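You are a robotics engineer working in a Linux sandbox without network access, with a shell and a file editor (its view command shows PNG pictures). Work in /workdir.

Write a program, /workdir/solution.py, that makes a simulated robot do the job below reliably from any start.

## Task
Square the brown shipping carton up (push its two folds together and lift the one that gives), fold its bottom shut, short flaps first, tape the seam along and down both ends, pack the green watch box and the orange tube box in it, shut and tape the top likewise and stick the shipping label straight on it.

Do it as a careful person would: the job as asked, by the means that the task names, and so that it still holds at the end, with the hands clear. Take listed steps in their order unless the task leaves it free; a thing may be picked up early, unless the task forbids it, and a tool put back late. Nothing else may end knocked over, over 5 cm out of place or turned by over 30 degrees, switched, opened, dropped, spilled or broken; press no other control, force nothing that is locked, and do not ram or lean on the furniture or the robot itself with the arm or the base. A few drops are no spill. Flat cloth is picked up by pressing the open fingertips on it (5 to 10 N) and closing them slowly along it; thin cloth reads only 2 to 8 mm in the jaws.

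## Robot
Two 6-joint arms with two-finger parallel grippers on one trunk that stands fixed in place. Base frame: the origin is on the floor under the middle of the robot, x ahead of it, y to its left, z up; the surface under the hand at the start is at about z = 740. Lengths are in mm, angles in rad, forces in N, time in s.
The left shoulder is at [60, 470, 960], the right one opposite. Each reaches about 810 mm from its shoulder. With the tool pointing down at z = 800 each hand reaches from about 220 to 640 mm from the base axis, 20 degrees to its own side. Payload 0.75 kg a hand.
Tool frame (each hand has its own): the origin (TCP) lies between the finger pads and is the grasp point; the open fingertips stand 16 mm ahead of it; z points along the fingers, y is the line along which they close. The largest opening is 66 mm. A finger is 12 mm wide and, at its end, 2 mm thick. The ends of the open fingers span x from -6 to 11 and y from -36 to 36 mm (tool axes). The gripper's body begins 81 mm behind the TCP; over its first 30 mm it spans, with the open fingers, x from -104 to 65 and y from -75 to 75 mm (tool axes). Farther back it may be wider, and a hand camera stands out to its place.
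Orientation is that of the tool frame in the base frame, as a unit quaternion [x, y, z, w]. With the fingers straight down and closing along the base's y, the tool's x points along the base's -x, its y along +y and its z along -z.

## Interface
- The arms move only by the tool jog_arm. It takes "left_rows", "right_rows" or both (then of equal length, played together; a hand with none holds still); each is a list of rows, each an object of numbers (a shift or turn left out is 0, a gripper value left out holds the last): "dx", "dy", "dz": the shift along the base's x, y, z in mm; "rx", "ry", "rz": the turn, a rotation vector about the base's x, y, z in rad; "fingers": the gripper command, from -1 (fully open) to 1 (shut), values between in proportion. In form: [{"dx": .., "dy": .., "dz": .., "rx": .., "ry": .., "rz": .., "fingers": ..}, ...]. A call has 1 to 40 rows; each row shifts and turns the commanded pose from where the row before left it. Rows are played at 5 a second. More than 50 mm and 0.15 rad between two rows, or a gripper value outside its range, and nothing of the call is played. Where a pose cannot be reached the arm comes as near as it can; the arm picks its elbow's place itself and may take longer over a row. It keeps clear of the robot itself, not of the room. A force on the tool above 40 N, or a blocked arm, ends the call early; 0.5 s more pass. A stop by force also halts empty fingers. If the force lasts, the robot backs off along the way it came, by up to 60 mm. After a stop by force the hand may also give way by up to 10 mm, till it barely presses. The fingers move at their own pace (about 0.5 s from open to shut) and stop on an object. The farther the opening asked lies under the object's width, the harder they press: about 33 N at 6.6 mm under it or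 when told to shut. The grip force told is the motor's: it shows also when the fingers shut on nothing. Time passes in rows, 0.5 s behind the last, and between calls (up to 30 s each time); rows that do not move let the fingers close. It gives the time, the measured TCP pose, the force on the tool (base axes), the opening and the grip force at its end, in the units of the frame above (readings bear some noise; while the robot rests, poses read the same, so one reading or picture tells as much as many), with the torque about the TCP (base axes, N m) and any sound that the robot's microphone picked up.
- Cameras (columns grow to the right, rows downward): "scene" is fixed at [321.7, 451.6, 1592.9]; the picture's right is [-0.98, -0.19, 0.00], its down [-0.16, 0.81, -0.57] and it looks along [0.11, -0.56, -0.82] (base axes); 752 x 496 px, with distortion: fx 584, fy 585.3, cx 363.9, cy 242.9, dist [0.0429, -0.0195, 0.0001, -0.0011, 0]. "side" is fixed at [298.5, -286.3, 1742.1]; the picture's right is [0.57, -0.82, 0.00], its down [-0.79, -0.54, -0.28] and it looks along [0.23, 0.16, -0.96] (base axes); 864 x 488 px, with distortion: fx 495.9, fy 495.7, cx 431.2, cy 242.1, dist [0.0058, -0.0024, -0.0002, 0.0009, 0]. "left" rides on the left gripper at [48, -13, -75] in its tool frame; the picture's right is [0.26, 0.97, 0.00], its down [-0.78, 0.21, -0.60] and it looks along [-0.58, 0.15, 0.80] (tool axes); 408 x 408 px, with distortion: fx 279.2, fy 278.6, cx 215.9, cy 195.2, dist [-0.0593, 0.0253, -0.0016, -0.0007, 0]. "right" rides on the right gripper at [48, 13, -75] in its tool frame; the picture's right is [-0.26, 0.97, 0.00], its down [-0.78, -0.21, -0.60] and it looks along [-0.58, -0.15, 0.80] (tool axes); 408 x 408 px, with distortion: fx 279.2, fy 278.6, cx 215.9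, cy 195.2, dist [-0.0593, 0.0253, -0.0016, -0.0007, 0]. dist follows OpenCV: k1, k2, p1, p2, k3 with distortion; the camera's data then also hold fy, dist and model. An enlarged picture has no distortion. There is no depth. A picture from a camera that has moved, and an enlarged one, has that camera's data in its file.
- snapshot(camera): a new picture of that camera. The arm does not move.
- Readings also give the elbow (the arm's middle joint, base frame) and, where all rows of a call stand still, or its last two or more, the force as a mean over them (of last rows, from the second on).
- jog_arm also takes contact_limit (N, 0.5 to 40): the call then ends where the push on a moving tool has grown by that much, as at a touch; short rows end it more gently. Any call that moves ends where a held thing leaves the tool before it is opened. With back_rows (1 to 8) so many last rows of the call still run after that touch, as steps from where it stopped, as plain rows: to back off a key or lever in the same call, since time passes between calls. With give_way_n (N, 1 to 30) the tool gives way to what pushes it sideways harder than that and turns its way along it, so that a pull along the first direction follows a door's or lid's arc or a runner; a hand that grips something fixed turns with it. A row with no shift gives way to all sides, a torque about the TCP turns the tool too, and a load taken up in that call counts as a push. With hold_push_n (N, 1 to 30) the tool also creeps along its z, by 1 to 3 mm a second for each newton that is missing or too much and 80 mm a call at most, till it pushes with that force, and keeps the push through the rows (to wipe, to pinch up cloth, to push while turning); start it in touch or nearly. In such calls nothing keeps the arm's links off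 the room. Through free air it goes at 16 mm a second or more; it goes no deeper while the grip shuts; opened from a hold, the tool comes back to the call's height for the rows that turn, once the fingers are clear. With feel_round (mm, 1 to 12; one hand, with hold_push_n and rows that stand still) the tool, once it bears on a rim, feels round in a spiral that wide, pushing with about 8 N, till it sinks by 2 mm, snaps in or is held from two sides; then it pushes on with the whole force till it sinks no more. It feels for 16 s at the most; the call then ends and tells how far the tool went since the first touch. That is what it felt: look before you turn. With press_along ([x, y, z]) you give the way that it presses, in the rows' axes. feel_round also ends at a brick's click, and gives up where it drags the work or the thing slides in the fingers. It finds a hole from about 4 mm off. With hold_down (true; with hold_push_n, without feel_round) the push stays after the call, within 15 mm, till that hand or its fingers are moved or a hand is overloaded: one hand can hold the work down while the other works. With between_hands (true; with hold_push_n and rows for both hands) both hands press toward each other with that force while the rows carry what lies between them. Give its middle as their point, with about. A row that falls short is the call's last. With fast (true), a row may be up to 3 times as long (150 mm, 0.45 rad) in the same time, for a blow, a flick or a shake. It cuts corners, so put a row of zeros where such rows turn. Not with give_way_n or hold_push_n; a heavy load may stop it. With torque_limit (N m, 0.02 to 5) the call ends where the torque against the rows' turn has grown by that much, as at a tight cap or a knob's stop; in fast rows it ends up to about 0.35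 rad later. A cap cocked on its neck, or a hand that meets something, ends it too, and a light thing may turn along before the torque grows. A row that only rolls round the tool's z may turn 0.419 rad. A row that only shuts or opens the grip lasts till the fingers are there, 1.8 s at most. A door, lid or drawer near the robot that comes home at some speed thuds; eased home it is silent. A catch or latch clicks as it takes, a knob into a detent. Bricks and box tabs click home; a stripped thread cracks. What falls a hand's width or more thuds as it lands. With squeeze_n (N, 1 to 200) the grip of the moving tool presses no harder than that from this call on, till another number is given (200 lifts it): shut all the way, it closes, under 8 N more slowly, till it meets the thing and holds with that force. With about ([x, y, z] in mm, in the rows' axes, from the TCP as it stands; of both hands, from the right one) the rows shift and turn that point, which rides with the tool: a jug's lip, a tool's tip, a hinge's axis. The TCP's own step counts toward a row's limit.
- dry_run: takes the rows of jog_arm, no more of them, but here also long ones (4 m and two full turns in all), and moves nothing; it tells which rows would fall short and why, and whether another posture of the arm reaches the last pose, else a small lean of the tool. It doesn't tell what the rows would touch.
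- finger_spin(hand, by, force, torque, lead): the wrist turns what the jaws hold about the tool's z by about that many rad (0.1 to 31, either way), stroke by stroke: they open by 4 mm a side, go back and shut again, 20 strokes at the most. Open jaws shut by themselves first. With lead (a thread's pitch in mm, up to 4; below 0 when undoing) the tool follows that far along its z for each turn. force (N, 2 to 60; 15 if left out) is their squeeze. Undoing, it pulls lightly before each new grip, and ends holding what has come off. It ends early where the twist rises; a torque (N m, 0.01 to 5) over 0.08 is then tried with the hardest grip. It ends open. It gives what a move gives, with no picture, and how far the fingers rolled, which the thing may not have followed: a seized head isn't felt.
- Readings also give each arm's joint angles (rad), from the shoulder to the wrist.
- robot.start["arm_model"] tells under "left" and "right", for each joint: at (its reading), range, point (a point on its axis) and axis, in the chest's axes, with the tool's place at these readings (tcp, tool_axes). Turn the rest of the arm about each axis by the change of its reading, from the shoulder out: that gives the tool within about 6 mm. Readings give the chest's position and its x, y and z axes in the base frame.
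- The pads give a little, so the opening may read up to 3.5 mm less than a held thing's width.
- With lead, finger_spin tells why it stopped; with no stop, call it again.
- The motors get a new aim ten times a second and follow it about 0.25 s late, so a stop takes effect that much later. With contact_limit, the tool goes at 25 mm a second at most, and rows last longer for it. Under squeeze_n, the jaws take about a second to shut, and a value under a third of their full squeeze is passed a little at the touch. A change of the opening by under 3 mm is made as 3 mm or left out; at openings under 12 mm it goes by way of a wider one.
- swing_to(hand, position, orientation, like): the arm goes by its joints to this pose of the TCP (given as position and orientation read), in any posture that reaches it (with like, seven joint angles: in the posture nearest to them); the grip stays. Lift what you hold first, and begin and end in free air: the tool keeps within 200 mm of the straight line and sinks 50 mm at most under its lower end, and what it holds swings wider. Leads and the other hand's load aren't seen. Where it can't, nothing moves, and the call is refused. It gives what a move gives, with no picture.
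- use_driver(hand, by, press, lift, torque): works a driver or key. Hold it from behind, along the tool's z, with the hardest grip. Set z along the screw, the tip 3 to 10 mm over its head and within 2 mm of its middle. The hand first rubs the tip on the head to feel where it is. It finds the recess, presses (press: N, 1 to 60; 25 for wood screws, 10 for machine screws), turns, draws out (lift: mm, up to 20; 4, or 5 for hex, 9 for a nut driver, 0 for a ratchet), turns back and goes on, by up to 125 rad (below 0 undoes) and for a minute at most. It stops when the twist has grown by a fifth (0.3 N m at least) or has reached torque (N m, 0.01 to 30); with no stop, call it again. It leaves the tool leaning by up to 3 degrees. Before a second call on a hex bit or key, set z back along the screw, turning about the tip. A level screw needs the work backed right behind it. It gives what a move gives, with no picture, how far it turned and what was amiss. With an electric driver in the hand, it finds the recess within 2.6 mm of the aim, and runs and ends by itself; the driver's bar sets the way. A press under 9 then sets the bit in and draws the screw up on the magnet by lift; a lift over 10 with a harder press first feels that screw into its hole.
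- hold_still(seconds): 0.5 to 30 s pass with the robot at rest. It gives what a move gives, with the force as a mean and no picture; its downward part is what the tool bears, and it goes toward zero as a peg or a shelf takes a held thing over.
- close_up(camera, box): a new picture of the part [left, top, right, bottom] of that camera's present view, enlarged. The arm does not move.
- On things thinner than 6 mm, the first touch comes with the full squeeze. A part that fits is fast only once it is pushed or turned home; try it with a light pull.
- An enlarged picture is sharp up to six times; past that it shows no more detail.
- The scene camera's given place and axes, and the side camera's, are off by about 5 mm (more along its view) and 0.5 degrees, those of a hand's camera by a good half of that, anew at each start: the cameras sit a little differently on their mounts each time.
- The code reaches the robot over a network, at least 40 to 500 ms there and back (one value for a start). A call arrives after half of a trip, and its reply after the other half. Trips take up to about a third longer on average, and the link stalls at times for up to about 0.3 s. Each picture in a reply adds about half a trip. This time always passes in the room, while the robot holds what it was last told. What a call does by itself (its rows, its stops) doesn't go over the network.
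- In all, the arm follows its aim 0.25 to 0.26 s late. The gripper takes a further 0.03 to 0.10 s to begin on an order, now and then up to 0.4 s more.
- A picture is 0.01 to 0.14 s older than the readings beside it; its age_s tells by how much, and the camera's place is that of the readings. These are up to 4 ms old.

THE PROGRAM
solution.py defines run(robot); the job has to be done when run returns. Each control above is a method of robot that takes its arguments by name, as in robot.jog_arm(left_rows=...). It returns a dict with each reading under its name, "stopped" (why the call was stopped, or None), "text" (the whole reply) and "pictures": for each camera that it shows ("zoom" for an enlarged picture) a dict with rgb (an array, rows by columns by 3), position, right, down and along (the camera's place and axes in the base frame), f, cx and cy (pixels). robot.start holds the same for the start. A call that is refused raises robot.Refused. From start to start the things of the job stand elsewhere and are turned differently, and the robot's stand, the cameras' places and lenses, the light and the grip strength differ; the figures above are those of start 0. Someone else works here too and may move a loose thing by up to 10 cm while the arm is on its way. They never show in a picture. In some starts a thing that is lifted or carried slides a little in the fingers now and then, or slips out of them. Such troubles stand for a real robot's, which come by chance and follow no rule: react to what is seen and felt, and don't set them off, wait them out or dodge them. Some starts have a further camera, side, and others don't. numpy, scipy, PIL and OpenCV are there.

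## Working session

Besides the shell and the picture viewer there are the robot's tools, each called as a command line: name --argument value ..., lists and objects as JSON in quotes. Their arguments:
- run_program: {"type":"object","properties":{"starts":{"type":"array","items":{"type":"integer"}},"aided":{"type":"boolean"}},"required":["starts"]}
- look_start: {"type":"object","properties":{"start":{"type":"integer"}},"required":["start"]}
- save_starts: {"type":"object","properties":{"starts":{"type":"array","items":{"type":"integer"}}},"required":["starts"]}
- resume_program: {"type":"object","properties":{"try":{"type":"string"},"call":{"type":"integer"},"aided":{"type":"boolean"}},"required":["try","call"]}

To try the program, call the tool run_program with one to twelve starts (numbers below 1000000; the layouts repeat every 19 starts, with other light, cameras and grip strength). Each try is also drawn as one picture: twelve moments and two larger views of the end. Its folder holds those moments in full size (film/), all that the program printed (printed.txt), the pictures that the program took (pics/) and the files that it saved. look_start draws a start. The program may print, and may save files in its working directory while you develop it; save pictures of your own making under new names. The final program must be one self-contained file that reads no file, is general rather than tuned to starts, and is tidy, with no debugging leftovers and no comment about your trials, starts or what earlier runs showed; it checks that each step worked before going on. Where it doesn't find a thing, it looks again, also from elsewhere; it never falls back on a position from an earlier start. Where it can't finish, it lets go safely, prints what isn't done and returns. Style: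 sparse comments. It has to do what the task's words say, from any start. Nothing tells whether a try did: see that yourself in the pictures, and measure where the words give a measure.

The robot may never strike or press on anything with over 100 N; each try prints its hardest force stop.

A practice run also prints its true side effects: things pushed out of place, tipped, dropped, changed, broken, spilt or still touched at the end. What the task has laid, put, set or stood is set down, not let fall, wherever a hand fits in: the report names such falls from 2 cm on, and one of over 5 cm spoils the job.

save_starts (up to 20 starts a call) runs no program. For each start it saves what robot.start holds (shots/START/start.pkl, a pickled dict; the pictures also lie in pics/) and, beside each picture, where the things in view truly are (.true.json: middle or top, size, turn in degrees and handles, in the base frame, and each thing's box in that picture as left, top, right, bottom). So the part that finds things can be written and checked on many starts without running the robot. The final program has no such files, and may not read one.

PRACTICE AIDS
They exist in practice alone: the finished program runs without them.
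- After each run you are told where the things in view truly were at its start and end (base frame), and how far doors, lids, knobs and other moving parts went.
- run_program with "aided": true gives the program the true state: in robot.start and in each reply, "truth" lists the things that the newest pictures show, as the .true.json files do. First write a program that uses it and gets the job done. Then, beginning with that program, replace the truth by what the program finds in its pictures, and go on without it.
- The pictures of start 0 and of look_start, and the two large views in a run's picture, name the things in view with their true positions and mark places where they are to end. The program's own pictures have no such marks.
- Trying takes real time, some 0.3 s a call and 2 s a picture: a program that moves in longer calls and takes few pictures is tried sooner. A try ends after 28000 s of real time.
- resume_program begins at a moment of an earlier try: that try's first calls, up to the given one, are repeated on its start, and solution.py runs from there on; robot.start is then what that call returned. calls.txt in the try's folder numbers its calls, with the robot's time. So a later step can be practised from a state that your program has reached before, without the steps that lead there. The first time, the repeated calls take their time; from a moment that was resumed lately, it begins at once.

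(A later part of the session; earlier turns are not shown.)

resume_program --try "101_start137" --call 860

```text
start 137: the program ran to its end; ended at 1330 s after 11 calls; force stops 0; side effects: none; picture: runs/106_start137/film.png
truly, at the start (base frame, mm): brown shipping carton middle [382.0, -276.0, 742.0], turned -83.0 degrees; green watch box middle [401.0, -6.0, 770.0], turned -123.0 degrees; brown shipping carton inside top [335.0, -282.0, 818.0], turned -83.0 degrees; orange tube box middle [261.0, 107.0, 764.0], turned 10.0 degrees; shipping label middle [517.0, -24.0, 815.0], turned -107.0 degrees; brown shipping carton back top flap middle [490.0, -415.0, 751.0], turned to 0.0 degrees (shut 90.0, open 0.0); brown shipping carton back wall middle [399.0, -425.0, 751.0], turned to 178.0 degrees (shut 90.0, open 0.0); brown shipping carton right wall middle [403.0, -455.0, 744.0], turned to 2.0 degrees (shut 90.0, open 0.0); order board middle [336.0, 26.0, 744.0], turned -78.0 degrees; brown shipping carton front top flap middle [473.0, -266.0, 742.0], turned to 0.0 degrees (shut 90.0, open 0.0); brown shipping carton back bottom flap middle [309.0, -436.0, 751.0], turned to 0.0 degrees (shut 90.0, open 0.0); brown shipping carton left top flap middle [465.0, -236.0, 748.0], turned to 0.0 degrees (shut 90.0, open 0.0); brown shipping carton left wall middle [379.0, -246.0, 748.0], turned to 2.0 degrees (shut 90.0, open 0.0); brown shipping carton right bottom flap middle [316.0, -465.0, 744.0], turned to -0.0 degrees (shut 90.0, open 0.0); brown shipping carton front bottom flap middle [291.0, -287.0, 742.0], turned to 0.0 degrees (shut 90.0, open 0.0); brown shipping carton left bottom flap middle [292.0, -257.0, 748.0], turned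 to 0.0 degrees (shut 90.0, open 0.0)
truly, at the end (base frame, mm): brown shipping carton middle [363.0, -109.0, 795.0], turned -1.0 degrees; green watch box middle [363.0, -169.0, 768.0], turned -105.0 degrees; brown shipping carton inside top [362.0, -185.0, 748.0], turned -1.0 degrees; orange tube box middle [362.0, -177.0, 808.0], turned 87.0 degrees; shipping label middle [364.0, -146.0, 850.0], turned -90.0 degrees; brown shipping carton left top flap middle [295.0, -183.0, 844.0], turned to 90.5 degrees (shut 90.0, open 0.0); brown shipping carton left wall middle [257.0, -183.0, 795.0], turned to 88.6 degrees (shut 90.0, open 0.0); brown shipping carton front top flap middle [363.0, -147.0, 848.0], turned to 90.4 degrees (shut 90.0, open 0.0); brown shipping carton left bottom flap middle [295.0, -183.0, 745.0], turned to 89.7 degrees (shut 90.0, open 0.0); brown shipping carton back top flap middle [365.0, -224.0, 848.0], turned to 90.2 degrees (shut 90.0, open 0.0); brown shipping carton back wall middle [364.0, -262.0, 795.0], turned to 91.4 degrees (shut 90.0, open 0.0); brown shipping carton front bottom flap middle [363.0, -147.0, 742.0], turned to 90.0 degrees (shut 90.0, open 0.0); order board middle [336.0, 25.0, 744.0], turned -78.0 degrees; brown shipping carton right top flap middle [432.0, -188.0, 844.0], turned to 90.2 degrees (shut 90.0, open 0.0); brown shipping carton back bottom flap middle [365.0, -224.0, 742.0], turned to 90.0 degrees (shut 90.0, open 0.0); brown shipping carton right wall middle [470.0, -188.0, 795.0], turned to 88.6 degrees (shut 90.0, open 0.0)
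truly, parts that move: brown shipping carton back top flap turns from 90 (shut) to 0 (open) degrees: 0 at the start, -73.8 to 90.4 on the way, 90.2 at the end; brown shipping carton back wall turns from 90 (shut) to 0 (open) degrees: 178 at the start, 45 to 178 on the way, 91.4 at the end; brown shipping carton right wall turns from 90 (shut) to 0 (open) degrees: 2 at the start, 2 to 135 on the way, 88.6 at the end; brown shipping carton front top flap turns from 90 (shut) to 0 (open) degrees: 0 at the start, -65.6 to 90.4 on the way, 90.4 at the end; brown shipping carton back bottom flap turns from 90 (shut) to 0 (open) degrees: 0 at the start, -75.5 to 90.4 on the way, 90 at the end; brown shipping carton left top flap turns from 90 (shut) to 0 (open) degrees: 0 at the start, 0 to 166.2 on the way, 90.5 at the end; brown shipping carton left wall turns from 90 (shut) to 0 (open) degrees: 2 at the start, 2 to 135 on the way, 88.6 at the end; brown shipping carton right bottom flap turns from 90 (shut) to 0 (open) degrees: -0 at the start, -0 to 165.5 on the way, 89.7 at the end
facing 0.5979497983636268
facing 0.518410040908556
facing 0.7232611736840256
facing 0.7008909397147148
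```

```bash
cd /workdir; cp clean_101.py solution.py; ls runs | tail -4
```

```text
103_start130
104_start132
105_start131
106_start137
```

```bash
cd /workdir; cmp solution.py runs/101_start139/solution.py && echo "solution.py is the tested program"; python3 - <<'P'
import glob,cv2,numpy as np
rows=[]
for r in ('104_start132','105_start131','106_start137'):
    fs=sorted(glob.glob('/workdir/runs/%s/pics/*right.png'%r),key=lambda f:int(f.split('/')[-1].split('_')[0]))[-4:]
    ims=[(255*(cv2.resize(cv2.imread(f),(330,330))/255.)**0.7).astype(np.uint8) for f in (fs[0],fs[2])]
    cv2.putText(ims[0],r[-3:]+' far',(5,20),0,0.7,(0,255,255),2); cv2.putText(ims[1],r[-3:]+' near',(5,20),0,0.7,(0,255,255),2); rows.append(np.vstack(ims))
cv2.imwrite('/workdir/v/a.png',np.hstack(rows))
P
grep -n "#" solution.py | cut -c1-190 | sed 's/^\([0-9]*\):.*#/\1 #/' | head -40; grep -c "open(\|truth\|pickle" solution.py
```

```text
solution.py is the tested program
127 # N mm a rad
135 # joint offsets, base shift, base tilt, camera shift, camera turn
137 # the point of the tool that presses
160 # of what it holds, and where that bears
644 # The tape gun in its own frame: lying on its side, x from the handle to the roller, z up.
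699 # white letters break these colours up
1094 # degrees between a finger's pad and its back
1150 # rows cannot steer a stretched arm
1198 # How each thing looks, the region in which it is sought, the step of the search and the yaws.
1207 # How clear its outline must be, and how like it its colours.
1214 # Height, roll and pitch of a box that lies level, or tipped over the board's edge.
1360 # the cameras do not quite agree yet
1711 # where the left fingertip holds the shut flaps, before and after the first tape is on
1863 # the handle's end bears sideways on the camera's housing
1864 # the way of the roller's axis round the carton
1865 # the gun's tilt
2039 # the left flap stands a little proud, and the roller must get onto it
2054 # as the wall's push ends, the arm springs to the left
2143 # farther out, the shoulder can hardly lift the gun
2168 # the height of the carton's floor
0
```

View /workdir/v/a.png

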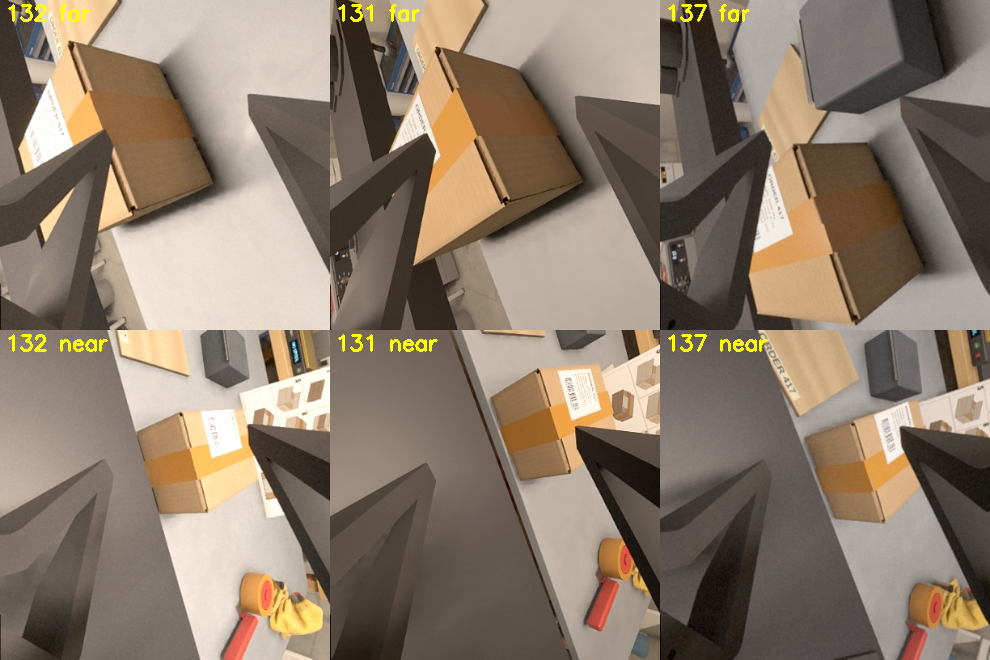

